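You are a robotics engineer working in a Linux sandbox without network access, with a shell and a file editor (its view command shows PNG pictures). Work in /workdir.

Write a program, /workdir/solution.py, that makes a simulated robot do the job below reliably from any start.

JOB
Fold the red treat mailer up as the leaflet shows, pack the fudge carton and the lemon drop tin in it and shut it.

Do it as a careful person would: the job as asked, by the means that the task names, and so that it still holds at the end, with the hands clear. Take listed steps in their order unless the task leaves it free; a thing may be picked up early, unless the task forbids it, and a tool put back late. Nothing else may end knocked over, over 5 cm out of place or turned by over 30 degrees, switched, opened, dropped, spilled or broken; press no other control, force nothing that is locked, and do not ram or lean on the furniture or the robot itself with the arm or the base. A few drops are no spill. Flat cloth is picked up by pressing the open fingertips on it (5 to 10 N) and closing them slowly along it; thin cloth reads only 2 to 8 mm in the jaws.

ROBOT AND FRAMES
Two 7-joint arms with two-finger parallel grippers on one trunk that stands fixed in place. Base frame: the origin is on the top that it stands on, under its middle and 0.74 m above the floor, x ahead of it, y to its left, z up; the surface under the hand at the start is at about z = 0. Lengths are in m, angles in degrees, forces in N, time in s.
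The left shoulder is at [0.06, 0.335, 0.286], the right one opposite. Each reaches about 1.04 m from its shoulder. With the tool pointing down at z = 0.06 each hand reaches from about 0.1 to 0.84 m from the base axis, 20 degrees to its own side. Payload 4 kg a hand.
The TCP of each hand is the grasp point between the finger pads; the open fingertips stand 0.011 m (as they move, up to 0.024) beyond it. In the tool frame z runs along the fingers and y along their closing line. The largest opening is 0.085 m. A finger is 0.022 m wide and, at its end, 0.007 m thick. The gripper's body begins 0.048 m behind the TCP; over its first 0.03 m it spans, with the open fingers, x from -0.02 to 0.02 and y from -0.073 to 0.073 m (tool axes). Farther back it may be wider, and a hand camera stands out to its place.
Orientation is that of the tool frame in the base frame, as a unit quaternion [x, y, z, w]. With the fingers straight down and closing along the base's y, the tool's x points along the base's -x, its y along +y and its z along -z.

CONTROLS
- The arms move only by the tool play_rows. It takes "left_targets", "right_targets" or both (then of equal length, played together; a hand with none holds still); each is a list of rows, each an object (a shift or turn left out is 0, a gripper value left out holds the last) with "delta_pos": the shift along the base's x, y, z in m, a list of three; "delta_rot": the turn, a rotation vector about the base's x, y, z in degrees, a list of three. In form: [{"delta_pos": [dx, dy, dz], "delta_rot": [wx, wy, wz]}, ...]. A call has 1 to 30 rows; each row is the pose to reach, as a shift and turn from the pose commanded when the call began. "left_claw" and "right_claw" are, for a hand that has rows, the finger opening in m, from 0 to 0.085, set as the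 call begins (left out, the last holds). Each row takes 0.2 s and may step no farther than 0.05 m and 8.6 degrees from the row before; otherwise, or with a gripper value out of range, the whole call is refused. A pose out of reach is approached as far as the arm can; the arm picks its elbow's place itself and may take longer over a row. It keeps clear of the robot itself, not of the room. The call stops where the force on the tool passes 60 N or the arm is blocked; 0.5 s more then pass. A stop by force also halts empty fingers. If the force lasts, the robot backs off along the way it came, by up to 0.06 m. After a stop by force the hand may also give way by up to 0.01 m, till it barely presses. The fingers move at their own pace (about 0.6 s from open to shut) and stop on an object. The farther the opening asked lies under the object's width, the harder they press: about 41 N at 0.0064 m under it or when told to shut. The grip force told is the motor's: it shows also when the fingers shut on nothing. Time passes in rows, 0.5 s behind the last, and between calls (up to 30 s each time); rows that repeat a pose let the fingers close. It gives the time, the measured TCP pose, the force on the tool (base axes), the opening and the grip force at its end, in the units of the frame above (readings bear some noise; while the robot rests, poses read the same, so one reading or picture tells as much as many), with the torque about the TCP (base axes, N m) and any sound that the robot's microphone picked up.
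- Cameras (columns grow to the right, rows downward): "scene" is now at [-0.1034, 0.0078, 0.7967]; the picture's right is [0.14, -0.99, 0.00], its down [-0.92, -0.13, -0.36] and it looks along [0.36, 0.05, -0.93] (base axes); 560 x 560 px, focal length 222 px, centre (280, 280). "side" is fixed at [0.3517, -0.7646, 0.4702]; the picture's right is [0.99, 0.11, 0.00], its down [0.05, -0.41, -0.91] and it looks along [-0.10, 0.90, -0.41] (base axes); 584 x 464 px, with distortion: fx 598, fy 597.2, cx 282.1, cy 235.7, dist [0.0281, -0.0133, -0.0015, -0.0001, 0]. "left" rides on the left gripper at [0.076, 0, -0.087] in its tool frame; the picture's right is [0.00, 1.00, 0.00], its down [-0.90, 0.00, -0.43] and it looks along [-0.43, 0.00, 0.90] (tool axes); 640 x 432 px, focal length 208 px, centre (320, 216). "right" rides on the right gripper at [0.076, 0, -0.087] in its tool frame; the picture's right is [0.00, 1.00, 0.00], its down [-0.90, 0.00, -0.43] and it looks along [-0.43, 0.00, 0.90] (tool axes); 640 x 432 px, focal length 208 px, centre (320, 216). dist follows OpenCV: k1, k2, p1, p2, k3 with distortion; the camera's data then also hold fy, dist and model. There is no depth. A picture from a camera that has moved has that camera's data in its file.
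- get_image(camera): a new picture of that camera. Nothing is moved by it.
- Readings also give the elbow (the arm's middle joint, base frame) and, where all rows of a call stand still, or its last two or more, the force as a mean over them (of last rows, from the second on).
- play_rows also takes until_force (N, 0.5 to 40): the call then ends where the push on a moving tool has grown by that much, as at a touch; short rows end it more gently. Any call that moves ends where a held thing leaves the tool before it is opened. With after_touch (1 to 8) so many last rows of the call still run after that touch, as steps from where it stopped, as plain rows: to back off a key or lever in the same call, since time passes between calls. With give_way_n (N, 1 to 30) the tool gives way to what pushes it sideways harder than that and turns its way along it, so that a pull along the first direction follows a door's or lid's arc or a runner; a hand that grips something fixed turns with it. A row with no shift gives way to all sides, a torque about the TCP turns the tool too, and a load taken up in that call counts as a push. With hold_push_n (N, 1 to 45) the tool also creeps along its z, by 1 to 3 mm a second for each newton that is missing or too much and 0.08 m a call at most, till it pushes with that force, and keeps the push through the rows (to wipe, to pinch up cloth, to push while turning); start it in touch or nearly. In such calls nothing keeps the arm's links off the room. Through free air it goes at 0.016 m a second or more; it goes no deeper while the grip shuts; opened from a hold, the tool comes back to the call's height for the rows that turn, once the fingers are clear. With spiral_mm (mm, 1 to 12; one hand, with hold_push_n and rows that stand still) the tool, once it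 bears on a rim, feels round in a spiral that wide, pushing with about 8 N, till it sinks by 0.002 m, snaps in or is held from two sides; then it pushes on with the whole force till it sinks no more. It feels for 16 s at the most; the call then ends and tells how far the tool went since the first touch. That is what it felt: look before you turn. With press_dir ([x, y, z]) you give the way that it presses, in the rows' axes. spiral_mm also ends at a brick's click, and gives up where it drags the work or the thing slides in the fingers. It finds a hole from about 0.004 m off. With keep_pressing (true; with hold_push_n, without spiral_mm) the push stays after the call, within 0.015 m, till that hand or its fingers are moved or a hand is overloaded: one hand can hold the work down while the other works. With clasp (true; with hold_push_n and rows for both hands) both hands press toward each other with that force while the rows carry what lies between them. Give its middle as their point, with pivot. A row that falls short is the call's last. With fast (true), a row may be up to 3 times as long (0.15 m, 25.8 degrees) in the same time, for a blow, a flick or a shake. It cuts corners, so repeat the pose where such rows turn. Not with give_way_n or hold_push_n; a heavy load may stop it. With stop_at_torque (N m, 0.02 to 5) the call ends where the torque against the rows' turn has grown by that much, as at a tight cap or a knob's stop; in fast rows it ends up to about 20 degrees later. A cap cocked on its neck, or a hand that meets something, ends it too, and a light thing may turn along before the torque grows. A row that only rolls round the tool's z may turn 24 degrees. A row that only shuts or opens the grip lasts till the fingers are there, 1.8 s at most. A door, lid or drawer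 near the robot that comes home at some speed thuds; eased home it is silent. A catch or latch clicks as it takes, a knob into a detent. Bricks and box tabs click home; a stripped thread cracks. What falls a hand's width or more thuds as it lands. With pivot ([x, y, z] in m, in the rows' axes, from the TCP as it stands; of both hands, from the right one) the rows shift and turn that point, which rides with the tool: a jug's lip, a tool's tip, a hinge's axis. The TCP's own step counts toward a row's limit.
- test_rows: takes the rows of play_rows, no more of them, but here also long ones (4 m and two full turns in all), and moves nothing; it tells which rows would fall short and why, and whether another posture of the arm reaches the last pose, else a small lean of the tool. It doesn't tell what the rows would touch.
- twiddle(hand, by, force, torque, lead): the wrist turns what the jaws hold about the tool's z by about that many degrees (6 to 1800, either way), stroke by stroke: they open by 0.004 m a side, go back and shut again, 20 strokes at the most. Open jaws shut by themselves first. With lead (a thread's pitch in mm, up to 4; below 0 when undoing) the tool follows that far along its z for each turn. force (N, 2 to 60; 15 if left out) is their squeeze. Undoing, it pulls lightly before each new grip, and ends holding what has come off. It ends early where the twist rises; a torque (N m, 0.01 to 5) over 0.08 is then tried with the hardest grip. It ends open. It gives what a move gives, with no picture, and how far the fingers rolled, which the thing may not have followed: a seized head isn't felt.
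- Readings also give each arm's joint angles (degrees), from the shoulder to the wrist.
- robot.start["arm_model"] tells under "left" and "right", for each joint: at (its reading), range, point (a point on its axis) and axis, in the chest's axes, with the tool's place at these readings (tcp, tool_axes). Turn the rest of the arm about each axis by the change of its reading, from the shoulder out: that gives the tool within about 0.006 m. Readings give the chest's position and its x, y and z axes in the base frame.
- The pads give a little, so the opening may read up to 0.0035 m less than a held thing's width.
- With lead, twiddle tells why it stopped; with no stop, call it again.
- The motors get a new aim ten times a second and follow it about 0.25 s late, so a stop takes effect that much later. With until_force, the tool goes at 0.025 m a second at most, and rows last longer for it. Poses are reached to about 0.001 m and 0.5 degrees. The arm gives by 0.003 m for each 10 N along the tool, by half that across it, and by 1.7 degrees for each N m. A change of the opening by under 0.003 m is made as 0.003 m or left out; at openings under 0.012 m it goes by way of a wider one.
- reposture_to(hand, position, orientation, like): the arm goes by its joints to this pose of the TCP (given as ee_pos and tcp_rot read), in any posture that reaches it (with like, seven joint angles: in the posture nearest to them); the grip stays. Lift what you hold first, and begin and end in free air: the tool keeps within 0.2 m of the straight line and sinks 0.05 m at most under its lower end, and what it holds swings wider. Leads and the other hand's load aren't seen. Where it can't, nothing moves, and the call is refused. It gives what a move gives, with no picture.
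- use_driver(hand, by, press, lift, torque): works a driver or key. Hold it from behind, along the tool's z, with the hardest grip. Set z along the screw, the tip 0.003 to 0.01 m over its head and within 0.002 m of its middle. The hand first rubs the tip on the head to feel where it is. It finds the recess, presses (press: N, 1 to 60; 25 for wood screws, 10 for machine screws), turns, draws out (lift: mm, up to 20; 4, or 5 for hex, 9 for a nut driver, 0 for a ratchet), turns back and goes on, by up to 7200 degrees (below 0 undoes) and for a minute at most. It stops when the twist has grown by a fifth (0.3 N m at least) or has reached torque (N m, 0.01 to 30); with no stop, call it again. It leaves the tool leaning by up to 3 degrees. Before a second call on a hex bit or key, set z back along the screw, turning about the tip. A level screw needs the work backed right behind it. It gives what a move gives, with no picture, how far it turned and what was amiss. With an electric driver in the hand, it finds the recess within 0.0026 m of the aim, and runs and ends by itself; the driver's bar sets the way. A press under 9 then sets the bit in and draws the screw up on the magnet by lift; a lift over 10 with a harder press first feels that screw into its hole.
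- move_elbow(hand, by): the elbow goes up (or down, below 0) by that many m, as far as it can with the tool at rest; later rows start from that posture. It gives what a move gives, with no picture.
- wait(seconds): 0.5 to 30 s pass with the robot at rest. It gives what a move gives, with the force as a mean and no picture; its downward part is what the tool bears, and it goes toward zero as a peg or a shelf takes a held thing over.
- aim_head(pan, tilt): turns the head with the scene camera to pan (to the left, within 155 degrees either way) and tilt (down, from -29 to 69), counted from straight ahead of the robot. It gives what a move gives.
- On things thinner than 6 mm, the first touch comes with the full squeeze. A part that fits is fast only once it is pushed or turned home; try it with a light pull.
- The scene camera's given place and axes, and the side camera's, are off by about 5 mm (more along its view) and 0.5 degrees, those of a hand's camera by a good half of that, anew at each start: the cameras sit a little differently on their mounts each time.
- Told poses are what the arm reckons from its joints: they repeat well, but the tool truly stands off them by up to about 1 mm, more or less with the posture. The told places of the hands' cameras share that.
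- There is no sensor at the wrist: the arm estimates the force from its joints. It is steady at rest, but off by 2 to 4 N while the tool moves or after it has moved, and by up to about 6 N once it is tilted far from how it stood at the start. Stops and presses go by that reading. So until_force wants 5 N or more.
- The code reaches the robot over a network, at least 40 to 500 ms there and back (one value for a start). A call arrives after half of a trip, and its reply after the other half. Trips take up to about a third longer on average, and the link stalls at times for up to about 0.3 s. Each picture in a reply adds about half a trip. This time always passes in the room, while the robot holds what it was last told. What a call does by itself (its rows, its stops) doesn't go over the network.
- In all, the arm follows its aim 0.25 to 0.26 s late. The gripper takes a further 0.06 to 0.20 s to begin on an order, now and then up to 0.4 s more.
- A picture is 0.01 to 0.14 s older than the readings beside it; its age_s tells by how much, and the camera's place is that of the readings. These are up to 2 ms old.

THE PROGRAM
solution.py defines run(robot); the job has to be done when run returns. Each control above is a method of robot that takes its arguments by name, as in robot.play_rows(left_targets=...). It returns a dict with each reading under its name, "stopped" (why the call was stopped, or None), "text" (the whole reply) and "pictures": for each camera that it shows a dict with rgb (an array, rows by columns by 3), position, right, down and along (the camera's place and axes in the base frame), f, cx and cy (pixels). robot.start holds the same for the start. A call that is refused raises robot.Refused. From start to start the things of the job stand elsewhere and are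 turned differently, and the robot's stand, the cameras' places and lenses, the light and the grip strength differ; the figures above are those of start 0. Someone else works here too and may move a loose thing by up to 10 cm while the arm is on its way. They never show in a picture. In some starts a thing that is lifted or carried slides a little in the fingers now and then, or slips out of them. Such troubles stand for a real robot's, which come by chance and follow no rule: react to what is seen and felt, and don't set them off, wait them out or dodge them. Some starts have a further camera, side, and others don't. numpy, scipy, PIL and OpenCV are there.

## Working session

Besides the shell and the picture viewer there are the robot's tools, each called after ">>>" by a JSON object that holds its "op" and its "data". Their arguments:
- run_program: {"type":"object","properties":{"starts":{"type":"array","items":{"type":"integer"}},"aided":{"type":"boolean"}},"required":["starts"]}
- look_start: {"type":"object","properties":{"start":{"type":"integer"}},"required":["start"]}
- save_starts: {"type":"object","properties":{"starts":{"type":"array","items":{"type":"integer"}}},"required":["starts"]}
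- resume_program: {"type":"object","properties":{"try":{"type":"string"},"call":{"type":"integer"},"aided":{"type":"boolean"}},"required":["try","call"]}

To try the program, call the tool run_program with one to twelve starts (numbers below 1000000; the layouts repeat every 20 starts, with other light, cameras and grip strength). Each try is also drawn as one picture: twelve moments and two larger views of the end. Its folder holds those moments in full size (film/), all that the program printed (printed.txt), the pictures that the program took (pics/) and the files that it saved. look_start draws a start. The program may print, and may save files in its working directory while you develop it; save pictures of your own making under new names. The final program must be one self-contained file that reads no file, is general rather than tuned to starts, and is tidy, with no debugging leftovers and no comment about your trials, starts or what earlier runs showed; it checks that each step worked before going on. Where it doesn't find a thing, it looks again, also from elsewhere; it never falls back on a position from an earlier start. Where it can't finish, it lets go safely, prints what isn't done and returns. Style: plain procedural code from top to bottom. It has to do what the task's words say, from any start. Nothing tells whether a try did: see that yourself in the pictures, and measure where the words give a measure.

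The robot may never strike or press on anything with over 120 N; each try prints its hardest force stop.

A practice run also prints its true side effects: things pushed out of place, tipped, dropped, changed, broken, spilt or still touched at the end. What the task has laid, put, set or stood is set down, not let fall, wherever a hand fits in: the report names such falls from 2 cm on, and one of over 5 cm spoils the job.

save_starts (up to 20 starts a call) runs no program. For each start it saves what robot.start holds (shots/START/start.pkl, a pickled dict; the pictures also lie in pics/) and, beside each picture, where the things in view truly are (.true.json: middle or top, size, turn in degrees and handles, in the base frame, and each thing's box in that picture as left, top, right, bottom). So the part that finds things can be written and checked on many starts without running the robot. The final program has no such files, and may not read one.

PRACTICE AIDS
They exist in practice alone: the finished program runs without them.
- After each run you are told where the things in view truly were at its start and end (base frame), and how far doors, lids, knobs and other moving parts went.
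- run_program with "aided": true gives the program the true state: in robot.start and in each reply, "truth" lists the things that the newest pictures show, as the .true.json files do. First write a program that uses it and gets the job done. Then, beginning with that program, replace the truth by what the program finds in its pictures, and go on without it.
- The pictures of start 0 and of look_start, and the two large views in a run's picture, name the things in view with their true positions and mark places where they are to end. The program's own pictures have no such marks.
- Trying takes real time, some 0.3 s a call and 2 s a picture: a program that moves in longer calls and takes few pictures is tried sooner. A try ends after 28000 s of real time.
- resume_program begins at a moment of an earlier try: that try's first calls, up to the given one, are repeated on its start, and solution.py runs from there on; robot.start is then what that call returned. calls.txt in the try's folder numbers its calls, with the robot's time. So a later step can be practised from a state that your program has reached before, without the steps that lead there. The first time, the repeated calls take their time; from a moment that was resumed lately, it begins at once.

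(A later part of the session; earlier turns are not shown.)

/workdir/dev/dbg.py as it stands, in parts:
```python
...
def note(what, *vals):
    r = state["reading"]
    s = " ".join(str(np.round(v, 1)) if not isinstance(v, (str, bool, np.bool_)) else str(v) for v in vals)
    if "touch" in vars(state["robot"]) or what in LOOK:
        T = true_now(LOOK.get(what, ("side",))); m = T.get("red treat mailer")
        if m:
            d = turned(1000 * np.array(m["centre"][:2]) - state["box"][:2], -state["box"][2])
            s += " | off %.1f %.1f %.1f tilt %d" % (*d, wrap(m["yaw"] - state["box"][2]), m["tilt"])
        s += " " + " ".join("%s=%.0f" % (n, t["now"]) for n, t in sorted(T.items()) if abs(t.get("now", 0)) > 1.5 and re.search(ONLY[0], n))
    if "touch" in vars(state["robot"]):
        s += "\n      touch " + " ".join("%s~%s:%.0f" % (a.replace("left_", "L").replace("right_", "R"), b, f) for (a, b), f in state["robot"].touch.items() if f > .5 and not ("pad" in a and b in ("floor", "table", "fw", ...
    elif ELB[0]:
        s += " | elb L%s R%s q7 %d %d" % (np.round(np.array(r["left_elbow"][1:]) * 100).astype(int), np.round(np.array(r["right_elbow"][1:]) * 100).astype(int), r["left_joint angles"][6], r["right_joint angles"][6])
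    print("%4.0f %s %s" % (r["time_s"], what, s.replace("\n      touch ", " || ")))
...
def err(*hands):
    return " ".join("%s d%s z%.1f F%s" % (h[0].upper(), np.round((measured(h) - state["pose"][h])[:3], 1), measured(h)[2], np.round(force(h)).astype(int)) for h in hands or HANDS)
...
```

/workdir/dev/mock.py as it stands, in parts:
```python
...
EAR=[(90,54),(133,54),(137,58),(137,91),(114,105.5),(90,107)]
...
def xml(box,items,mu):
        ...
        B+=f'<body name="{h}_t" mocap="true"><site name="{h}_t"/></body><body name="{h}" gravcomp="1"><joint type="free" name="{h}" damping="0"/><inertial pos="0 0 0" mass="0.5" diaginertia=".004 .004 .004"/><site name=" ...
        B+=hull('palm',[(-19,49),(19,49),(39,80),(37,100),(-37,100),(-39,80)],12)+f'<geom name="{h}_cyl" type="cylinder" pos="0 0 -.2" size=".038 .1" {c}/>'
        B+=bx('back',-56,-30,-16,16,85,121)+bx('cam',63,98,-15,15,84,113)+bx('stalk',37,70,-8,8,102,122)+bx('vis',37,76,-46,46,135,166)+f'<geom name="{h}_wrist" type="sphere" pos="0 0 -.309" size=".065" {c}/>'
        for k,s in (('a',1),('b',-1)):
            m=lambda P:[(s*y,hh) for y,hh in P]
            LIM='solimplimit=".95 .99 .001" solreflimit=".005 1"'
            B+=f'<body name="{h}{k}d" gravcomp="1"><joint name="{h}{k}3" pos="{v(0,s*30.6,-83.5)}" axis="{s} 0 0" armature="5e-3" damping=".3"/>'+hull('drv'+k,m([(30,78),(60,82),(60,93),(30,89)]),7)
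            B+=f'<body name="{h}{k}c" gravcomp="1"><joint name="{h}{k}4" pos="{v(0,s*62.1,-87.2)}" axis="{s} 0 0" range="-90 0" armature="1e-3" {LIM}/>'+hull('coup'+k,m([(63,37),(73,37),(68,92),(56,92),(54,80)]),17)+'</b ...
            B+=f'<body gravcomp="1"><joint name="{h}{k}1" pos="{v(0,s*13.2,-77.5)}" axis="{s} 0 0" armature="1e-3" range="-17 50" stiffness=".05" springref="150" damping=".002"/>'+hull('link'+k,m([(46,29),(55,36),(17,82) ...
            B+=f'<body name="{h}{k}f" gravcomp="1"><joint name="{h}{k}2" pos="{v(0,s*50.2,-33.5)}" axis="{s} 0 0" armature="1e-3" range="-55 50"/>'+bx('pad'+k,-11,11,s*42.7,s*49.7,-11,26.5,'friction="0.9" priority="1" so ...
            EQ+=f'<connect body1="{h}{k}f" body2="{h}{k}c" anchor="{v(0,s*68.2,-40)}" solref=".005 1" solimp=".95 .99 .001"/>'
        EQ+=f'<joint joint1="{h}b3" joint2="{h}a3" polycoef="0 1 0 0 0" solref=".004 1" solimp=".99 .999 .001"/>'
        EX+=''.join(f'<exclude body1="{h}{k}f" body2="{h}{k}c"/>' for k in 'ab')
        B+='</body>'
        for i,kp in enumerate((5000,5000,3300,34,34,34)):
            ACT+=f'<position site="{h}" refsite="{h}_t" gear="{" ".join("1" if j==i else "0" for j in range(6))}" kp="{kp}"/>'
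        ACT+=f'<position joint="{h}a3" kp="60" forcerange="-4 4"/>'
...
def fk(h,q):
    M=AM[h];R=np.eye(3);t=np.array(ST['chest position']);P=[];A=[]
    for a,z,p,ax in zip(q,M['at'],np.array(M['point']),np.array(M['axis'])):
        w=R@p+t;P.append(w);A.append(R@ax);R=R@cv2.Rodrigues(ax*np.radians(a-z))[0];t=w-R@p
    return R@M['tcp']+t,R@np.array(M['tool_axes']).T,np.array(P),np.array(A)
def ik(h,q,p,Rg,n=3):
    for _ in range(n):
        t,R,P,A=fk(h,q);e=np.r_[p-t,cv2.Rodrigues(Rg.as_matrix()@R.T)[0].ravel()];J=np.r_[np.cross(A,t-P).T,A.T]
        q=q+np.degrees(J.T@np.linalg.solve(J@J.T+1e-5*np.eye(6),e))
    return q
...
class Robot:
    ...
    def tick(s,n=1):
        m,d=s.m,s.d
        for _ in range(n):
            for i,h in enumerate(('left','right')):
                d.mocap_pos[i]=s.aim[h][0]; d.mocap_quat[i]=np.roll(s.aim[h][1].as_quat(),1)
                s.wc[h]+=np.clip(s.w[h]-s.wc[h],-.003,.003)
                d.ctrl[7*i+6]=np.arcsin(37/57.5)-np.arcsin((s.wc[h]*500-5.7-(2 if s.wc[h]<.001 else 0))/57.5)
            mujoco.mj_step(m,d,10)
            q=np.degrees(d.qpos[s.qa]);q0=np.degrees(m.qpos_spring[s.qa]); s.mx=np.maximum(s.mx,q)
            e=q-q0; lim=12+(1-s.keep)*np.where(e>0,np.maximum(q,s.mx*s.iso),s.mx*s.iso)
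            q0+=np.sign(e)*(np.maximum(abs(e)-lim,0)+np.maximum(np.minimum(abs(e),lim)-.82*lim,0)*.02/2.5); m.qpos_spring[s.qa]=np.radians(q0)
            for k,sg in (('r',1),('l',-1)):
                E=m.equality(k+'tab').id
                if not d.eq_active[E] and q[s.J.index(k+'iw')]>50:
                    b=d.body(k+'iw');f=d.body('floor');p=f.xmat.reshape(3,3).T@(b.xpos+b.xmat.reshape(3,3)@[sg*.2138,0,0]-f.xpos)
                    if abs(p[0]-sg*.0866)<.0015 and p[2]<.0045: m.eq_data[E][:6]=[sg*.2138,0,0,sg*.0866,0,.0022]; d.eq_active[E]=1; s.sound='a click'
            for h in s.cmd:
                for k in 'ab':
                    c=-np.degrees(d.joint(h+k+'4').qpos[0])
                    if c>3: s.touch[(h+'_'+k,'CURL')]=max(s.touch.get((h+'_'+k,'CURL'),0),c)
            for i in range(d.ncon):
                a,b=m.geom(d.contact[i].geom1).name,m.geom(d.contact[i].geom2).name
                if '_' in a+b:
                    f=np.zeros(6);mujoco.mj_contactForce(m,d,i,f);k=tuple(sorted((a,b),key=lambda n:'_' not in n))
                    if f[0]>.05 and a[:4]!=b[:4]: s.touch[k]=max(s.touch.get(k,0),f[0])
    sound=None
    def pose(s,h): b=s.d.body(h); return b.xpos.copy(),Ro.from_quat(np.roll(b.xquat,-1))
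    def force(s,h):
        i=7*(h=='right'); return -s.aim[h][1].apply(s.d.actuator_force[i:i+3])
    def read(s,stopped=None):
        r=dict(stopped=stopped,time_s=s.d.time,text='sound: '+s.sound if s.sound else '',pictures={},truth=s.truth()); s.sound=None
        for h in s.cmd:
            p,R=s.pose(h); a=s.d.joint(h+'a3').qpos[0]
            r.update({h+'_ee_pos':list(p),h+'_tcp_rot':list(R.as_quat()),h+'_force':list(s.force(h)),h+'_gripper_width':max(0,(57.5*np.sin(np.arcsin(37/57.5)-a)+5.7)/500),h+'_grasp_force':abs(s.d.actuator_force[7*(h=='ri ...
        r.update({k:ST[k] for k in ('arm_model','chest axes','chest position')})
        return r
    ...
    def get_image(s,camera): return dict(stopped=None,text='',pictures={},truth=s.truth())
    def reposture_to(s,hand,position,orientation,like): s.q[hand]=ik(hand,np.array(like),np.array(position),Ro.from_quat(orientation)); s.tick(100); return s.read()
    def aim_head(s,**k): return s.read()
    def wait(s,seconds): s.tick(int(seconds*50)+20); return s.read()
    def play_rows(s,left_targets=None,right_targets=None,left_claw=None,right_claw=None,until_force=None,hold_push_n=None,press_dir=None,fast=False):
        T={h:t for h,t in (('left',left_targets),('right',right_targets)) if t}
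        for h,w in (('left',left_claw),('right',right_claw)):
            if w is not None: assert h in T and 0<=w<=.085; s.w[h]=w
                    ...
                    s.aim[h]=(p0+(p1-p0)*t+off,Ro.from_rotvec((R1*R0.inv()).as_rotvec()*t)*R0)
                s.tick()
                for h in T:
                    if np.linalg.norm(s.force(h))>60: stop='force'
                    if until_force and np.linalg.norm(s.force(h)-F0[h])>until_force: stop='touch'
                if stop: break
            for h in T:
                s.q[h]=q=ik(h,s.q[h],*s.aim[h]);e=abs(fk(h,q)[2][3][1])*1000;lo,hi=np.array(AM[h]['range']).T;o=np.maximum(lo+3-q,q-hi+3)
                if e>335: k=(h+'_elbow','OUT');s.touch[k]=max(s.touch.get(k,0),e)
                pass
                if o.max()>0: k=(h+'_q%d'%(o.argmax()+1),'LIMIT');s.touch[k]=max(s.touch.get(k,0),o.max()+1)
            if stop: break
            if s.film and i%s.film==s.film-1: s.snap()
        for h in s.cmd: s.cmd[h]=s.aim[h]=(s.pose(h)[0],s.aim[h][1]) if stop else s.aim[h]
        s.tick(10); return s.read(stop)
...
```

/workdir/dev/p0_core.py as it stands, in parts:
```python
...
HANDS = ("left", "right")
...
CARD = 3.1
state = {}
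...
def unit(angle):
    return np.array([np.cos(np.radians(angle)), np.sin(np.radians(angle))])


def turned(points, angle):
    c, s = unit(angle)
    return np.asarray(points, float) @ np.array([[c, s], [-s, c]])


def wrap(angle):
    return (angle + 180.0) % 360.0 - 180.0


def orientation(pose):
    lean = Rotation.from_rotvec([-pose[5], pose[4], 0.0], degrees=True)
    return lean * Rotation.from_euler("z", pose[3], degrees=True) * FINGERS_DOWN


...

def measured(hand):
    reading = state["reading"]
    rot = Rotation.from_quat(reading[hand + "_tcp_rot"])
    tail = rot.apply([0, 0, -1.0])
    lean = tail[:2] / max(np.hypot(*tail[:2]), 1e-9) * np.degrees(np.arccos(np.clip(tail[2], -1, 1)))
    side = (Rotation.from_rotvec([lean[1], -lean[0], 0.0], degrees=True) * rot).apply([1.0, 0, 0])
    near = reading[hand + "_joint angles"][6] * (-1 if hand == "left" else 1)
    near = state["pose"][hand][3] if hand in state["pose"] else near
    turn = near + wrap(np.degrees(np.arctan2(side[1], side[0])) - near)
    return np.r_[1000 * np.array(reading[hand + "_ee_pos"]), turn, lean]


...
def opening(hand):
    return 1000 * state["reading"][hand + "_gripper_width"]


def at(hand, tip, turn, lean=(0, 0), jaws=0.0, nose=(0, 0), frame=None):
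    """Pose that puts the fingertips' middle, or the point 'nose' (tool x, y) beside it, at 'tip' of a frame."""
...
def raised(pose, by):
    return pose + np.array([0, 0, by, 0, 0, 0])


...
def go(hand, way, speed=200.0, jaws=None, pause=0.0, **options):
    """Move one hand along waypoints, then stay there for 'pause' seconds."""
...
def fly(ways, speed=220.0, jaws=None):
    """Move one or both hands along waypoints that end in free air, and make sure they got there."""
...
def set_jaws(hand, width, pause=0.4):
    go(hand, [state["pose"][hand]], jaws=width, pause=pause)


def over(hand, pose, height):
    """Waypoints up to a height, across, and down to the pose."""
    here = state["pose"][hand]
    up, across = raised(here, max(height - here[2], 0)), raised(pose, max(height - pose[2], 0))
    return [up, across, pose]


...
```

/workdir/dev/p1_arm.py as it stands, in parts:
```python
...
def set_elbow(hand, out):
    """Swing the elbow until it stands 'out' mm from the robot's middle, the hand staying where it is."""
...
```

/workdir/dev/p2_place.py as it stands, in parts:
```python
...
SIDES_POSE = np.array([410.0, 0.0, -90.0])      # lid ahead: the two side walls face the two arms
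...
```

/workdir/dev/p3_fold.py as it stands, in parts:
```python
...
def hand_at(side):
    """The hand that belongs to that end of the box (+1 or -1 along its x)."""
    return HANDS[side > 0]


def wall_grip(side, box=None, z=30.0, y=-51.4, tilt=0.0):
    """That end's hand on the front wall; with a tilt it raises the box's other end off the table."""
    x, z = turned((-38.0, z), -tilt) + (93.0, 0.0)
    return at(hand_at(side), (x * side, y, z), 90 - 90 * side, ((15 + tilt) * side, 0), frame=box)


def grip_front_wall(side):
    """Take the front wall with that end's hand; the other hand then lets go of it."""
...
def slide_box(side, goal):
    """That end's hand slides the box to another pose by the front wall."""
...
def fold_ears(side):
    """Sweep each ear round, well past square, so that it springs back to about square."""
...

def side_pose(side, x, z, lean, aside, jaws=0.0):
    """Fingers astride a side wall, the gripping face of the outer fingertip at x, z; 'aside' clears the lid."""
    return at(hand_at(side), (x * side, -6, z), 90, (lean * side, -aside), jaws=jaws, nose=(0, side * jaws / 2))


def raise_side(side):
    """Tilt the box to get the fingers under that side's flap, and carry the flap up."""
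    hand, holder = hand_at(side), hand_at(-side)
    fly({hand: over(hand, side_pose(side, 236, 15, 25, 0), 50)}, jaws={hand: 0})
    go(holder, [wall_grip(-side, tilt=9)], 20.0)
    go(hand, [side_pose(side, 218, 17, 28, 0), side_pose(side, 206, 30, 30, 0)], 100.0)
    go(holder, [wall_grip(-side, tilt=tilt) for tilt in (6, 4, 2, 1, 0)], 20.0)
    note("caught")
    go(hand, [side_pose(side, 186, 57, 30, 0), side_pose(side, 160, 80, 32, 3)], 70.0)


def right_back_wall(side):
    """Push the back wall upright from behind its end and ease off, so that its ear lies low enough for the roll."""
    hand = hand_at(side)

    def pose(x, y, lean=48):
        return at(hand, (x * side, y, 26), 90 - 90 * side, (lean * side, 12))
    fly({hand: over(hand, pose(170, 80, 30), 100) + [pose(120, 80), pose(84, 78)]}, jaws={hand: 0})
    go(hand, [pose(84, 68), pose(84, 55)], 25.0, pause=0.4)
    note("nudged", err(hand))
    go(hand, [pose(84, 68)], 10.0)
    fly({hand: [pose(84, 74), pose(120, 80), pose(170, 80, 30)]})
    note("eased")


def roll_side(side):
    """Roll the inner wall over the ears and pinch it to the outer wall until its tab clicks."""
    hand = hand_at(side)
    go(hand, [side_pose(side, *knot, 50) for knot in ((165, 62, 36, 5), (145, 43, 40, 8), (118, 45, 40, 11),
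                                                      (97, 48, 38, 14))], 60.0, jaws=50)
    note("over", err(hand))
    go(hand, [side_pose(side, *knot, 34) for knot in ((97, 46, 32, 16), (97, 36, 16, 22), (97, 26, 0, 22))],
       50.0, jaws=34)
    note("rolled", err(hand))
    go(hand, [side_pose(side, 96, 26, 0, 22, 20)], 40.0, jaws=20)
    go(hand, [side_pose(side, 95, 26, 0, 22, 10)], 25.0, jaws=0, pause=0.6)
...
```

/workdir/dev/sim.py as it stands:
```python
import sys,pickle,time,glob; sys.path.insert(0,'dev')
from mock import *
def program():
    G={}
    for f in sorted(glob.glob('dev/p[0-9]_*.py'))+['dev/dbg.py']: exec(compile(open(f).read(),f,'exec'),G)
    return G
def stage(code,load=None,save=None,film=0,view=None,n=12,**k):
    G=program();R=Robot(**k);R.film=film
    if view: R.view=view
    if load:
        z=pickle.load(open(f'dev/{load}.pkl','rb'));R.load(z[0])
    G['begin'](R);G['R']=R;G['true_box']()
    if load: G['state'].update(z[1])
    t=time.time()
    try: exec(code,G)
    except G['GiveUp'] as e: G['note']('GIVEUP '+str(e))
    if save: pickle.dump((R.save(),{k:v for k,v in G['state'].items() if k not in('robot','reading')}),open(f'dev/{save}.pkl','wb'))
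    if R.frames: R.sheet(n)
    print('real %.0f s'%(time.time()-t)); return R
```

```bash
cd /workdir
python3 - <<'E'
s=open('dev/p3_fold.py').read()
a=s.index("def side_pose")
s=s[:a]+'''def side_pose(side, x, z, lean, aside, jaws=0.0):
    """Fingers astride a side wall, the gripping face of the outer fingertip at x, z; 'aside' clears the lid."""
    return at(hand_at(side), (x * side, -6, z), 90, (lean * side, -aside), jaws=jaws, nose=(0, side * jaws / 2))


def tilted(pose, side, angle):
    """A holding pose after the box has been tipped up about the bottom edge of that end."""
    yaw = state["box"][2]
    edge = np.r_[state["box"][:2] + 94.0 * side * unit(yaw), 0.0]
    swing = Rotation.from_rotvec(np.r_[unit(yaw + 90), 0.0] * angle * side, degrees=True)
    return pose_from(edge + swing.apply(pose[:3] - edge), swing * orientation(pose), pose[3])


def curl_side(side):
    """Tip the box to get the fingers under that side's flap, carry the flap up and bend it in over the ears."""
    hand, holder = hand_at(side), hand_at(-side)
    grip = state["pose"][holder]
    fly({hand: over(hand, side_pose(side, 236, 15, 25, 0), 50)}, jaws={hand: 0})
    go(holder, [tilted(grip, -side, 9)], 20.0)
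    go(hand, [side_pose(side, 218, 17, 28, 0), side_pose(side, 206, 30, 30, 0)], 100.0)
    go(holder, [tilted(grip, -side, angle) for angle in (6, 4, 2, 1, 0)], 20.0)
    note("caught")
    way = [(186, 57, 30, 0), (160, 80, 32, 3), (125, 94, 32, 10), (90, 96, 28, 16), (62, 89, 20, 20),
           (48, 72, 8, 22), (45, 54, 0, 22), (47, 45, -4, 22)]
    go(hand, [side_pose(side, *knot) for knot in way], 80.0, pause=2.0)
    note("curled", err(hand))
    fly({hand: [side_pose(side, *knot) for knot in ((48, 72, 8, 22), (70, 100, 22, 18), (130, 112, 32, 8))]}, 110.0)
    fly({hand: [side_pose(side, 160, 62, 42, 5, 85)]}, jaws={hand: 85})
    note("free")


def ear_grip(side, lean, z=34.0):
    """That end's hand on the back ear, with the back wall leaning out by this angle."""
    y, z = turned((-30.0, z - CARD / 2), -lean) + (51.4, CARD / 2)
    return at(hand_at(side), (90 * side, y, z), 90, (0, lean - 34), jaws=3)


def hold_back_wall(side):
    """Change over from the front wall to the back ear, draw the back wall upright by it and bear down on the box."""
    hand = hand_at(side)
    go(hand, [state["pose"][hand]], jaws=8, pause=0.4)
    set_jaws(hand, 30)
    above = ear_grip(side, 13) + np.r_[turned((0, -16), state["box"][2]), 40, 0, 0, 0]
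    fly({hand: [wall_grip(side, z=75), above]})
    go(hand, [ear_grip(side, 13)], 80.0)
    set_jaws(hand, 0, 0.6)
    note("ear gripped", opening(hand), err(hand))
    go(hand, [raised(ear_grip(side, 0), -1), raised(ear_grip(side, 0), -6)], 25.0)
    note("righted", err(hand))


def roll_side(side):
    """Roll the inner wall over the ears and pinch it to the outer wall until its tab clicks."""
    hand = hand_at(side)
    go(hand, [side_pose(side, *knot, 85) for knot in ((145, 42, 48, 6), (120, 48, 48, 8), (95, 52, 48, 10))], 80.0)
    note("upright", err(hand))
    for *knot, jaws in ((95, 52, 46, 12, 58), (96, 49, 32, 15, 48), (96, 40, 18, 20, 42), (96, 32, 6, 22, 30),
                        (95.5, 29, 0, 22, 18), (95, 24, 0, 22, 9)):
        go(hand, [side_pose(side, *knot, jaws)], 40.0, jaws=jaws)
        note("roll", opening(hand), err(hand))
'''
open('dev/p3_fold.py','w').write(s)
s=open('dev/p0_core.py').read()
a=s.index("def measured");b=s.index("def force")
s=s[:a]+'''def pose_from(position, rot, near):
    """The pose with this position and orientation whose turn lies nearest to 'near'."""
    tail = rot.apply([0, 0, -1.0])
    lean = tail[:2] / max(np.hypot(*tail[:2]), 1e-9) * np.degrees(np.arccos(np.clip(tail[2], -1, 1)))
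    side = (Rotation.from_rotvec([lean[1], -lean[0], 0.0], degrees=True) * rot).apply([1.0, 0, 0])
    return np.r_[position, near + wrap(np.degrees(np.arctan2(side[1], side[0])) - near), lean]


def measured(hand):
    reading = state["reading"]
    roll = reading[hand + "_joint angles"][6] * (-1 if hand == "left" else 1)
    return pose_from(1000 * np.array(reading[hand + "_ee_pos"]), Rotation.from_quat(reading[hand + "_tcp_rot"]),
                     state["pose"][hand][3] if hand in state["pose"] else roll)


'''+s[b:]
open('dev/p0_core.py','w').write(s)
s=open('dev/mock.py').read()
s=s.replace('stiffness=".05" springref="150"','stiffness=".025" springref="150"').replace("and p[2]<.0045:","and p[2]<.0045 and s.latch:").replace("    sound=None","    sound=None; latch=True")
open('dev/mock.py','w').write(s)
E
cat > t.py <<'E'
import sys; sys.path.insert(0,'dev')
from sim import *
stage('''
ONLY[0]="^(bw|fw|r|lbe)";R.latch=False
curl_side(1);hold_back_wall(-1);roll_side(1)
''',load='ears',film=3,view=(-80,10,1.0,(0,0,0)),n=16)
E
python3 t.py
```

```text
 186 caught  | off 2.5 0.2 0.1 tilt 0 bw=82 fw=90 lbe=80 rbe=83 rfe=95 riw=8 rlw=17 row=18 rwt=9 || Relbow~OUT:525 Rbkb~riw:1
 192 curled R d[-0.3  0.6  0.7] z67.9 F[-1 -2  4] | off 2.1 0.1 0.3 tilt 0 bw=79 fw=90 lbe=80 rbe=90 rfe=95 riw=53 rlw=17 row=90 rwt=68 || Rbkb~riw:1 Relbow~OUT:520 Rpadb~riw:2 Rpada~riw:3 Rcam~tf:3
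 196 free  | off 2.5 -0.0 0.0 tilt 0 bw=83 fw=90 lbe=80 rbe=83 rfe=95 riw=27 rlw=17 row=48 rwt=36 || Rcam~tf:2 Rpada~riw:1 Rpadb~riw:1 Relbow~OUT:527
 206 ear gripped 2.1 L d[-0.  -0.9 -0.3] z62.1 F[0 0 1] | off 6.1 18.2 7.0 tilt 1 bw=88 fw=82 lbe=83 rbe=86 rfe=92 riw=24 rlw=11 row=46 rwt=33 || Lpadb~lbe:46 Lpada~lbe:67 Lcam~tf:14
 207 righted L d[-0.7 -1.   5.5] z53.5 F[ 2  0 22] | off 7.6 13.4 8.7 tilt 0 bw=92 fw=82 lbe=81 rbe=89 rfe=92 riw=24 rlw=3 row=44 rwt=33 || Lcam~tf:10 Lpada~lbe:45 Lpadb~lbe:31
 209 upright R d[-0.8 -2.   0.3] z90.9 F[ -3 -12   1] | off 7.7 14.4 9.2 tilt 1 bw=92 fw=82 lbe=81 rbe=89 rfe=92 riw=21 row=86 rwt=38 || Lcam~tf:5 Lpada~lbe:22 Lpadb~lbe:18 Relbow~OUT:561 Rpada~riw:4 Ra~CURL:16 Rpada~rwt:12
 211 roll 57.8 R d[ 0.1  0.9 -0.4] z85.4 F[ 0 -1  1] | off 7.4 13.6 8.8 tilt 0 bw=92 fw=82 lbe=81 rbe=89 rfe=92 riw=24 row=83 rwt=40 || Ra~CURL:24 Lcam~tf:8 Lpada~lbe:31 Lpadb~lbe:24 Rpada~rwt:12 Relbow~OUT:503 Rpada~riw:2
 212 roll 48.0 R d[-0.1  0.9 -0.3] z78.7 F[0 0 1] | off 7.4 13.7 8.8 tilt 0 bw=92 fw=82 lbe=81 rbe=89 rfe=92 riw=35 row=77 rwt=47 || Ra~CURL:26 Lpada~lbe:14 Lpadb~lbe:14 Rpada~riw:6 Rpadb~riw:6 Rbka~riw:3 Relbow~OUT:441
 213 roll 41.9 R d[-0.1  0.6  0.9] z67.1 F[ 0 -1  5] | off 7.5 13.7 8.7 tilt 0 bw=92 fw=82 lbe=81 rbe=89 rfe=92 riw=40 rlw=2 row=73 rwt=62 || Ra~CURL:28 Lpada~lbe:14 Lpadb~lbe:14 Rbka~riw:5 Rpadb~riw:2 Rpada~riw:1
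 214 roll 29.8 R d[0.2 0.2 2.8] z58.1 F[ 3 -4 12] | off 7.5 13.5 8.8 tilt 0 bw=92 fw=82 lbe=81 rbe=89 rfe=91 riw=49 rlw=17 row=64 rwt=65 || Ra~CURL:32 Lpada~lbe:22 Lpadb~lbe:19 Rbka~riw:6 Rpadb~riw:4 Rpada~riw:6 Rcam~tf:4
 215 roll 18.9 R d[ 1.  -0.9  5. ] z56.4 F[  8 -10  20] | off 7.6 13.2 8.8 tilt 0 bw=92 fw=83 lbe=81 rbe=89 rfe=83 riw=59 rlw=17 row=57 rwt=59 || Ra~CURL:35 Rcam~tf:17 Lpada~lbe:14 Lpadb~lbe:16 Rbka~riw:7 Rpada~riw:23 Rpadb~riw:17 Rb~CURL:13 Rbka~rfe:2
 216 roll 14.8 R d[ 1.1 -1.   8.5] z55.1 F[ 10 -10  33] | off 7.7 11.9 8.5 tilt 0 bw=92 fw=84 lbe=81 rbe=89 rfe=82 riw=46 rlw=17 row=53 rwt=72 || Ra~CURL:37 Rb~CURL:19 Rcam~tf:17 Lpada~lbe:26 Lpadb~lbe:24 Rbka~riw:2 Rpada~riw:53 Rpadb~riw:44
real 4 s
```

View /workdir/v.png

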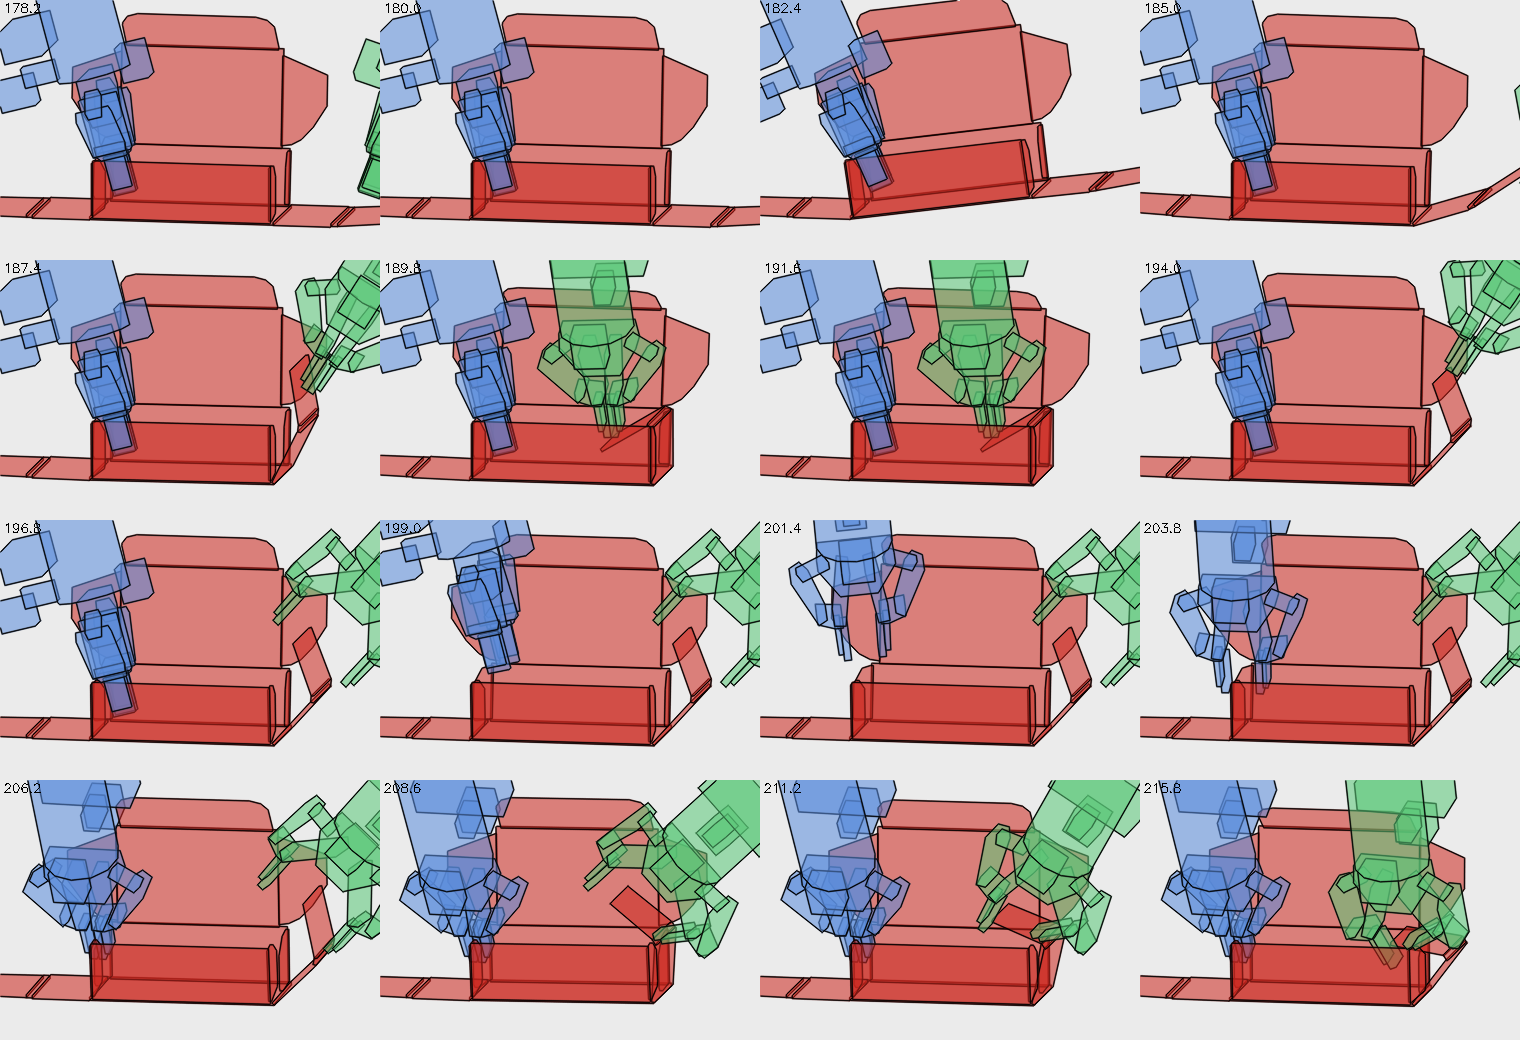

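```bash
cd /workdir; cat dev/p2_place.py; python3 - <<'E'
s=open('dev/p3_fold.py').read()
s=s.replace("return HANDS[side > 0]","return HANDS[side < 0]")
s=s.replace("(x * side, -6, z), 90, (lean * side, -aside), jaws=jaws, nose=(0, side * jaws / 2))","(x * side, -4, z), -90, (lean * side, -aside), jaws=jaws, nose=(0, -side * jaws / 2))")
s=s.replace("(90 * side, y, z), 90, (0, lean - 34), jaws=3)","(90 * side, y, z), -90, (0, lean - 26), jaws=3)")
open('dev/p3_fold.py','w').write(s)
s=open('dev/p2_place.py').read()
import re
s=re.sub(r"SIDES_POSE = np.array\(\[.*?\]\)","SIDES_POSE = np.array([410.0, 0.0, 90.0])",s)
open('dev/p2_place.py','w').write(s)
s=open('dev/mock.py').read()
s=s.replace("    def reposture_to(s,hand,position,orientation,like): s.q[hand]=ik(hand,np.array(like),np.array(position),Ro.from_quat(orientation)); s.tick(100); return s.read()\n",
"""    def reposture_to(s,hand,position,orientation,like):
        q0=s.q[hand];q1=s.q[hand]=ik(hand,np.array(like),np.array(position),Ro.from_quat(orientation));n=int(25+abs(q1-q0).max()*2.5);p0=s.aim[hand][0];dev=0
        for t in np.linspace(0,1,n):
            p,R=fk(hand,q0+(q1-q0)*t)[:2];s.aim[hand]=(p,Ro.from_matrix(R));s.tick();dev=max(dev,np.linalg.norm(p-p0-(position-p0)*t))
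        s.touch[(hand+'_swing','mm')]=1000*dev;s.cmd[hand]=s.aim[hand]=(np.array(position),Ro.from_quat(orientation));s.tick(15);return s.read()
""")
s=s.replace("if e>335: k=(h+'_elbow','OUT');s.touch[k]=max(s.touch.get(k,0),e)","e=fk(h,q)[2][3][1]*(1000 if h=='left' else -1000);s.elb[h]=(min(s.elb[h][0],e),max(s.elb[h][1],e),min(s.elb[h][2],q[5]))").replace("    sound=None; latch=True","    sound=None; latch=True; elb={'left':(999,-999,999),'right':(999,-999,999)}")
open('dev/mock.py','w').write(s)
s=open('dev/dbg.py').read()
s=s.replace("""state["robot"].touch.clear()\n""","""state["robot"].touch.clear()\n        if ELB[0]: s += " E " + " ".join("%s%d..%d q6>%d" % (h[0], *e) for h, e in state["robot"].elb.items() if e[0] < 999); state["robot"].elb = dict.fromkeys(HANDS, (999, -999, 999))\n""")
open('dev/dbg.py','w').write(s)
E
```

```text
# ---------------------------------------------------------------- bringing the flat blank into place

WALLS_POSE = np.array([285.0, -105.0, 0.0])     # lid to the left: front and back wall face the two arms
SIDES_POSE = np.array([410.0, 0.0, -90.0])      # lid ahead: the two side walls face the two arms
TURNING_SPOT = np.array([282.0, 8.0])           # the blank can make a full turn about here
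BLANK_MIDDLE = np.array([0.0, 39.0])            # middle of the smallest circle round the blank
ROBOT_FEET = np.array([[35.0, 0.0], [60.0, 330.0], [60.0, -330.0]])
SHOULDERS = {"left": np.array([60.0, 335.0, 286.0]), "right": np.array([60.0, -335.0, 286.0])}
# Pairs of inside corners of the blank's outline: a fingertip in each, and it cannot get away.
CAGES = [np.array(pair) for side in (1.0, -1.0) for pair in (
    [(137 * side, 53), (-137 * side, -53)], [(82 * side, 202), (-137 * side, -53)])]


def room_for(hand, poses):
    """Least margin to the robot's feet, the elbow's fold and the wrist's stops, up to the first pose without any."""
    margins = []
    for pose in poses:
        parts = pose[:3] + orientation(pose).apply([(0, 0, -60), (0, 55, -60), (0, -55, -60), (85, 0, -100),
                                                    (-25, 0, -100), (0, 0, -310)])
        margin = min(np.linalg.norm(parts[:5, None, :2] - ROBOT_FEET, axis=2).min() - 62,
                     np.linalg.norm(parts[5] - SHOULDERS[hand]) - 258, 150 - abs(pose[3] - TURN_FROM[hand] - 180))
        if margin < 0:
            break
        margins.append(margin)
    return np.array(margins)


def blank_way(start):
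    """Poses of the blank on its way: to the turning spot, round, and on to where the walls are folded."""
    start = np.r_[start[:2], wrap(start[2])]
    knots = [start]
    if abs(start[2]) > 12:
        knots += [np.r_[TURNING_SPOT - turned(BLANK_MIDDLE, yaw), yaw]
                  for yaw in np.linspace(start[2], 0, int(abs(start[2]) / 6) + 2)]
    knots.append(WALLS_POSE)
    way = [start]
    for a, b in zip(knots, knots[1:]):
        count = int(max(np.linalg.norm(b[:2] - a[:2]) / 22, abs(b[2] - a[2]) / 6)) + 1
        way += [a + (b - a) * (i + 1) / count for i in range(count)]
    return way


def nook_pose(hand, grip, box, gap=0.0, z=0.0):
    """Shut fingers leaning into an inside corner of the blank, 'gap' clear of both its edges."""
    corner, quarter, lean = grip
    out = np.sign(corner)
    nose = -np.round([out @ unit(quarter), out @ unit(quarter - 90)]) * (11, 7)
    pose = at(hand, (*(corner + out * (gap + 0.5)), z), quarter, -out * lean, nose=nose, frame=box)
    pose[3] = quarter + box[2]
    return pose


def best_cage(way):
    """The pair of corners, and the hands' turns in them, that takes the blank farthest along its way."""
    options = []
    for pair in CAGES + [pair[::-1] for pair in CAGES]:
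        across = np.degrees(np.arctan2(*(pair[0] - pair[1])[::-1]))
        usable = way[:np.argmin([abs(wrap(box[2] + across - 90)) < 82 for box in way] + [False])]
        if len(usable) < 2:
            continue
        best = {}
        for hand, corner in zip(HANDS, pair):
            scores = []
            first = int(round((TURN_FROM[hand] - way[0][2]) / 90)) * 90
            for lean, cost in (((9, 9), 0), ((18, 1), 100), ((1, 18), 100)):
                for quarter in range(first, first + 361, 90):
                    grip = corner, quarter, lean
                    margins = room_for(hand, (nook_pose(hand, grip, box) for box in usable))
                    scores.append((len(margins), np.minimum(margins, 60).sum() / max(len(margins), 1) - cost, grip))
            best[hand] = max(scores, key=lambda score: score[:2])
        options.append((min(best[hand][0] for hand in HANDS), sum(best[hand][1] for hand in HANDS),
                        {hand: best[hand][2] for hand in HANDS}))
    reach, _, grips = max(options, key=lambda option: option[:2], default=(0, 0, None))
    if reach < 2:
        raise GiveUp("the hands cannot get at the blank's corners")
    return way[:reach], grips


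def shove_blank():
    """Cage the blank between two fingertips on the table and take it as far along its way as they can."""
    way, grips = best_cage(blank_way(state["box"]))

    def both(box, gap, z):
        return {hand: nook_pose(hand, grips[hand], box, gap, z) for hand in HANDS}
    fly({hand: over(hand, pose, 90) for hand, pose in both(way[0], 10, 15).items()}, jaws=dict.fromkeys(HANDS, 0))
    note("cage", len(way), str({h: (*g[0].astype(int).tolist(), *g[1:]) for h, g in grips.items()}), way[-1])
    steps = [both(way[0], 10, z) for z in (7, 1, -1.2)] + [both(way[0], gap, -1.2) for gap in (6, 2, 2)]
    steps += [both(box, 2, -1.2) for box in way[1:]] + [both(way[-1], gap, -1.2) for gap in (2, 1, 0.5, 0.5, 4, 6)]
    steps += [both(way[-1], 6, z) for z in (10, 50)]
    if not play({hand: [step[hand] for step in steps] for hand in HANDS}, {}):
        raise GiveUp("the blank does not slide: %s" % state["reading"]["stopped"])
    state["box"] = way[-1]
    note("shoved", err())
    fly({hand: [pose] for hand, pose in both(way[-1], 6, 70).items()})
```

```bash
cd /workdir; cat >> dev/p3_fold.py <<'E'


def aside(hand, height=200.0):
    """Where a hand waits on its own side of the box."""
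    side = 1 if hand == "left" else -1
    return np.array([400.0, side * 250.0, height, side * 45.0, 0.0, 0.0])


def turn_box():
    """Bring the box round, its lid toward the robot, so that each arm faces one end of it."""
    fly({"right": over("right", aside("right"), 120), "left": [raised(state["pose"]["left"], 90)]})
    fly({"left": over("left", wall_grip(1, z=250, y=-60), 265)})
    set_elbow("left", 130)
    grip_front_wall(1)
    slide_box(1, np.array([310.0, -20.0, 70.0]))
    slide_box(1, SIDES_POSE + (0, 30, 0))
E
cat > t.py <<'E'
import sys; sys.path.insert(0,'dev')
from sim import *
stage('''
ONLY[0]="^(bw|fw|.[fb]e|.lw)";ELB[0]=1
turn_box();set_elbow("right",150);fold_ears(-1); grip_front_wall(-1); slide_box(-1,SIDES_POSE+(0,-30,0)); fold_ears(1)
''',load='walls',save='ears')
stage('''
ONLY[0]="^(bw|fw|r|lbe)";R.latch=False;ELB[0]=1
curl_side(1);hold_back_wall(-1);roll_side(1)
''',load='ears',film=3,view=(-80,10,1.0,(0,0,0)),n=16)
E
python3 t.py | cut -c1-260
```

```text
 126 GIVEUP a hand was stopped on its way: force  | off 1.4 -5.6 2.3 tilt 0 bw=80 fw=79 lbe=-3 lfe=-3 rbe=-3 rfe=-3 || Rpada~riw:7 Rpadb~riw:7 Ra~CURL:5 Rb~CURL:5 Rback~left_coupa:38 Lswing~mm:10 E l81..314 q6>49 r311..379 q6>46
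real 1 s
 129 GIVEUP a hand was stopped on its way: force  | off 1.4 -5.6 2.3 tilt 0 bw=80 fw=79 lbe=-3 rbe=-3 rfe=-3 riw=2 rwt=-2 || Rback~left_coupa:34 Lwrist~right_wrist:2 Lcoupb~LEAFLET:54 Lq4~LIMIT:4 E l81..314 q6>49 r311..379 q6>46
real 0 s
```

```bash
cd /workdir; sed -i 's/def aside(hand, height=200.0):/def aside(hand, height=260.0):/; s/return np.array(\[400.0, side \* 250.0, height, side \* 45.0, 0.0, 0.0\])/return np.array([290.0, side * 310.0, height, side * 45.0, 0.0, 0.0])/' dev/p3_fold.py; sed -i 's/fly({"right": over("right", aside("right"), 120), "left"/fly({"right": over("right", aside("right"), 180), "left"/' dev/p3_fold.py; python3 t.py | cut -c1-280
```

```text
 134 slid  | off 3.7 0.2 0.0 tilt 0 bw=82 fw=90 lbe=-3 lfe=-3 rbe=-3 rfe=-3 || Rpada~riw:7 Rpadb~riw:7 Ra~CURL:5 Rb~CURL:5 Lswing~mm:11 E l94..314 q6>27 r284..376 q6>47
 136 slid  | off 3.6 0.1 0.0 tilt 0 bw=82 fw=90 lbe=-3 lfe=-3 rbe=-3 rfe=-3 ||  E l275..311 q6>27
 155 ear R d[ 0.2 -1.1  0.3] z45.3 F[ 1 -4  0] | off 7.0 2.0 -2.1 tilt 0 bw=73 fw=90 lbe=138 lfe=-3 llw=43 rbe=-3 rfe=-3 || Rswing~mm:54 Rbkb~lbe:1 Rpadb~lbe:2 Rpada~lbe:5 Rcoupa~llw:6 E r113..178 q6>63
 164 ear R d[-0.3 -0.4  0.1] z52.4 F[-2 -2  0] | off 4.4 -0.8 0.5 tilt 0 bw=83 fw=90 lbe=78 lfe=159 llw=14 rbe=-3 rfe=-3 || Rcoupa~llw:2 Rpada~lbe:2 Rpadb~lbe:1 Rbka~lfe:1 Rpada~lfe:1 Rpadb~lfe:2 Rbkb~lfe:3 E r21..155 q6>56
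 166 ears  | off 4.3 0.0 0.1 tilt 0 bw=82 fw=90 lbe=78 lfe=93 llw=11 rbe=-3 rfe=-3 || Rbkb~lfe:2 Rpadb~lfe:1 E r28..90 q6>56
 176 slid  | off 4.5 0.0 -0.1 tilt 0 bw=82 fw=90 lbe=78 lfe=93 llw=11 rbe=-3 rfe=-3 ||  E l311..322 q6>27 r25..115 q6>62
 184 ear L d[0.2 1.  0.2] z45.2 F[1 4 0] | off 1.7 2.2 1.9 tilt 1 bw=68 fw=90 lbe=78 lfe=93 llw=11 rbe=144 rfe=-3 rlw=51 || Lbka~rbe:1 Lpada~rbe:4 Lpadb~rbe:10 Lcoupb~rlw:5 E l322..570 q6>-4
 193 ear L d[-0.3  0.3  0.2] z52.5 F[-2  1  1] | off 3.9 -0.8 -0.4 tilt 0 bw=82 fw=90 lbe=78 lfe=93 llw=11 rbe=82 rfe=164 rlw=18 || Lcoupb~rlw:2 Lpadb~rbe:2 Lbkb~rfe:1 Lpadb~rfe:2 Lpada~rfe:3 Lbka~rfe:3 E l245..534 q6>17
 195 ears  | off 3.9 -0.1 -0.1 tilt 0 bw=81 fw=90 lbe=78 lfe=93 llw=12 rbe=82 rfe=95 rlw=17 || Lbka~rfe:2 Lcoupb~rlw:1 Lpada~rfe:1 E l256..387 q6>17
real 7 s
 203 caught  | off 3.6 0.3 0.2 tilt 0 bw=82 fw=90 lbe=78 rbe=82 rfe=95 riw=8 rlw=17 row=18 rwt=9 || Lbka~riw:2 E l94..557 q6>17 r49..376 q6>47
 210 curled L d[0.1 0.  0.6] z67.8 F[0 0 2] | off 3.6 0.2 0.1 tilt 0 bw=81 fw=90 lbe=78 rbe=90 rfe=95 riw=52 rlw=17 row=90 rwt=69 || Lbka~riw:1 Lpada~riw:2 Lpadb~riw:2 E l255..552 q6>23
 213 free  | off 3.7 0.1 0.1 tilt 0 bw=82 fw=90 lbe=78 rbe=83 rfe=95 riw=26 rlw=17 row=48 rwt=36 || Lpadb~riw:1 Lpada~riw:1 E l290..568 q6>26
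 223 ear gripped 1.4 R d[0.1 0.1 0.5] z64.0 F[0 0 2] | off 10.4 26.9 14.3 tilt 0 bw=87 fw=81 lbe=75 rbe=84 rfe=92 riw=23 rlw=13 row=47 rwt=33 || Rpada~lbe:29 Rback~tf:13 Rpadb~lbe:49 E r49..88 q6>61
 225 righted R d[0.9 0.1 7.8] z57.5 F[-1  1 28] | off 13.8 35.4 25.0 tilt 1 bw=92 fw=82 lbe=65 rbe=89 rfe=92 riw=23 rlw=5 row=45 rwt=33 || Rback~tf:14 Rpada~lbe:38 Rpadb~lbe:47 E r75..76 q6>65
 227 upright L d[-0.  0.  0.] z90.6 F[0 0 0] | off 14.0 34.5 24.5 tilt 1 bw=91 fw=83 lbe=65 rbe=89 rfe=92 riw=22 rlw=6 row=44 rwt=32 || Rpada~lbe:37 Rpadb~lbe:37 E l546..589 q6>24
 228 roll 57.8 L d[ 0. -0. -0.] z85.8 F[0 0 0] | off 13.6 33.2 26.8 tilt 1 bw=91 fw=82 lbe=63 rbe=88 rfe=92 riw=21 rlw=21 row=44 rwt=32 || Rpada~lbe:48 Rpadb~lbe:48 E l547..549 q6>28
 229 roll 47.8 L d[0. 0. 0.] z79.0 F[0 0 0] | off 13.6 28.0 27.3 tilt 0 bw=90 fw=85 lbe=63 rbe=87 rfe=92 riw=21 rlw=23 row=45 rwt=31 || Rpada~lbe:38 Rpadb~lbe:44 Rlinka~llw:3 E l474..512 q6>35
 230 roll 41.8 L d[0.1 0.2 0.5] z66.6 F[0 1 2] | off 13.5 29.2 28.3 tilt 0 bw=89 fw=82 lbe=61 rbe=87 rfe=92 riw=20 rlw=23 row=45 rwt=31 || Rpada~lbe:42 Rpadb~lbe:23 Rlinka~llw:2 La~CURL:28 E l395..435 q6>47
 232 roll 29.8 L d[ 0.1 -0.   0.2] z55.4 F[0 0 1] | off 13.7 29.1 28.5 tilt 0 bw=89 fw=81 lbe=61 rbe=86 rfe=92 riw=20 rlw=23 row=45 rwt=31 || La~CURL:30 Rlinka~llw:1 Rpada~lbe:41 Rpadb~lbe:22 E l332..363 q6>60
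 233 roll 17.8 L d[0.1 0.  0.3] z51.8 F[0 0 1] | off 13.7 28.9 28.5 tilt 0 bw=89 fw=83 lbe=62 rbe=86 rfe=92 riw=21 rlw=23 row=45 rwt=31 || La~CURL:35 Rlinka~llw:1 Rpada~lbe:29 Rpadb~lbe:20 Lbka~fw:3 E l302..302 q6>70
 234 roll 9.6 L d[ 1.2 -0.3  3.8] z50.4 F[ 3 -2 13] | off 14.3 29.3 29.2 tilt 0 bw=88 fw=81 lbe=61 rbe=85 rfe=92 riw=21 rlw=23 row=45 rwt=31 || La~CURL:38 Lbka~fw:3 Rlinka~llw:1 Rpada~lbe:29 Rpadb~lbe:19 Lfola~fw:13 E l305..305 q6>69
real 4 s
```

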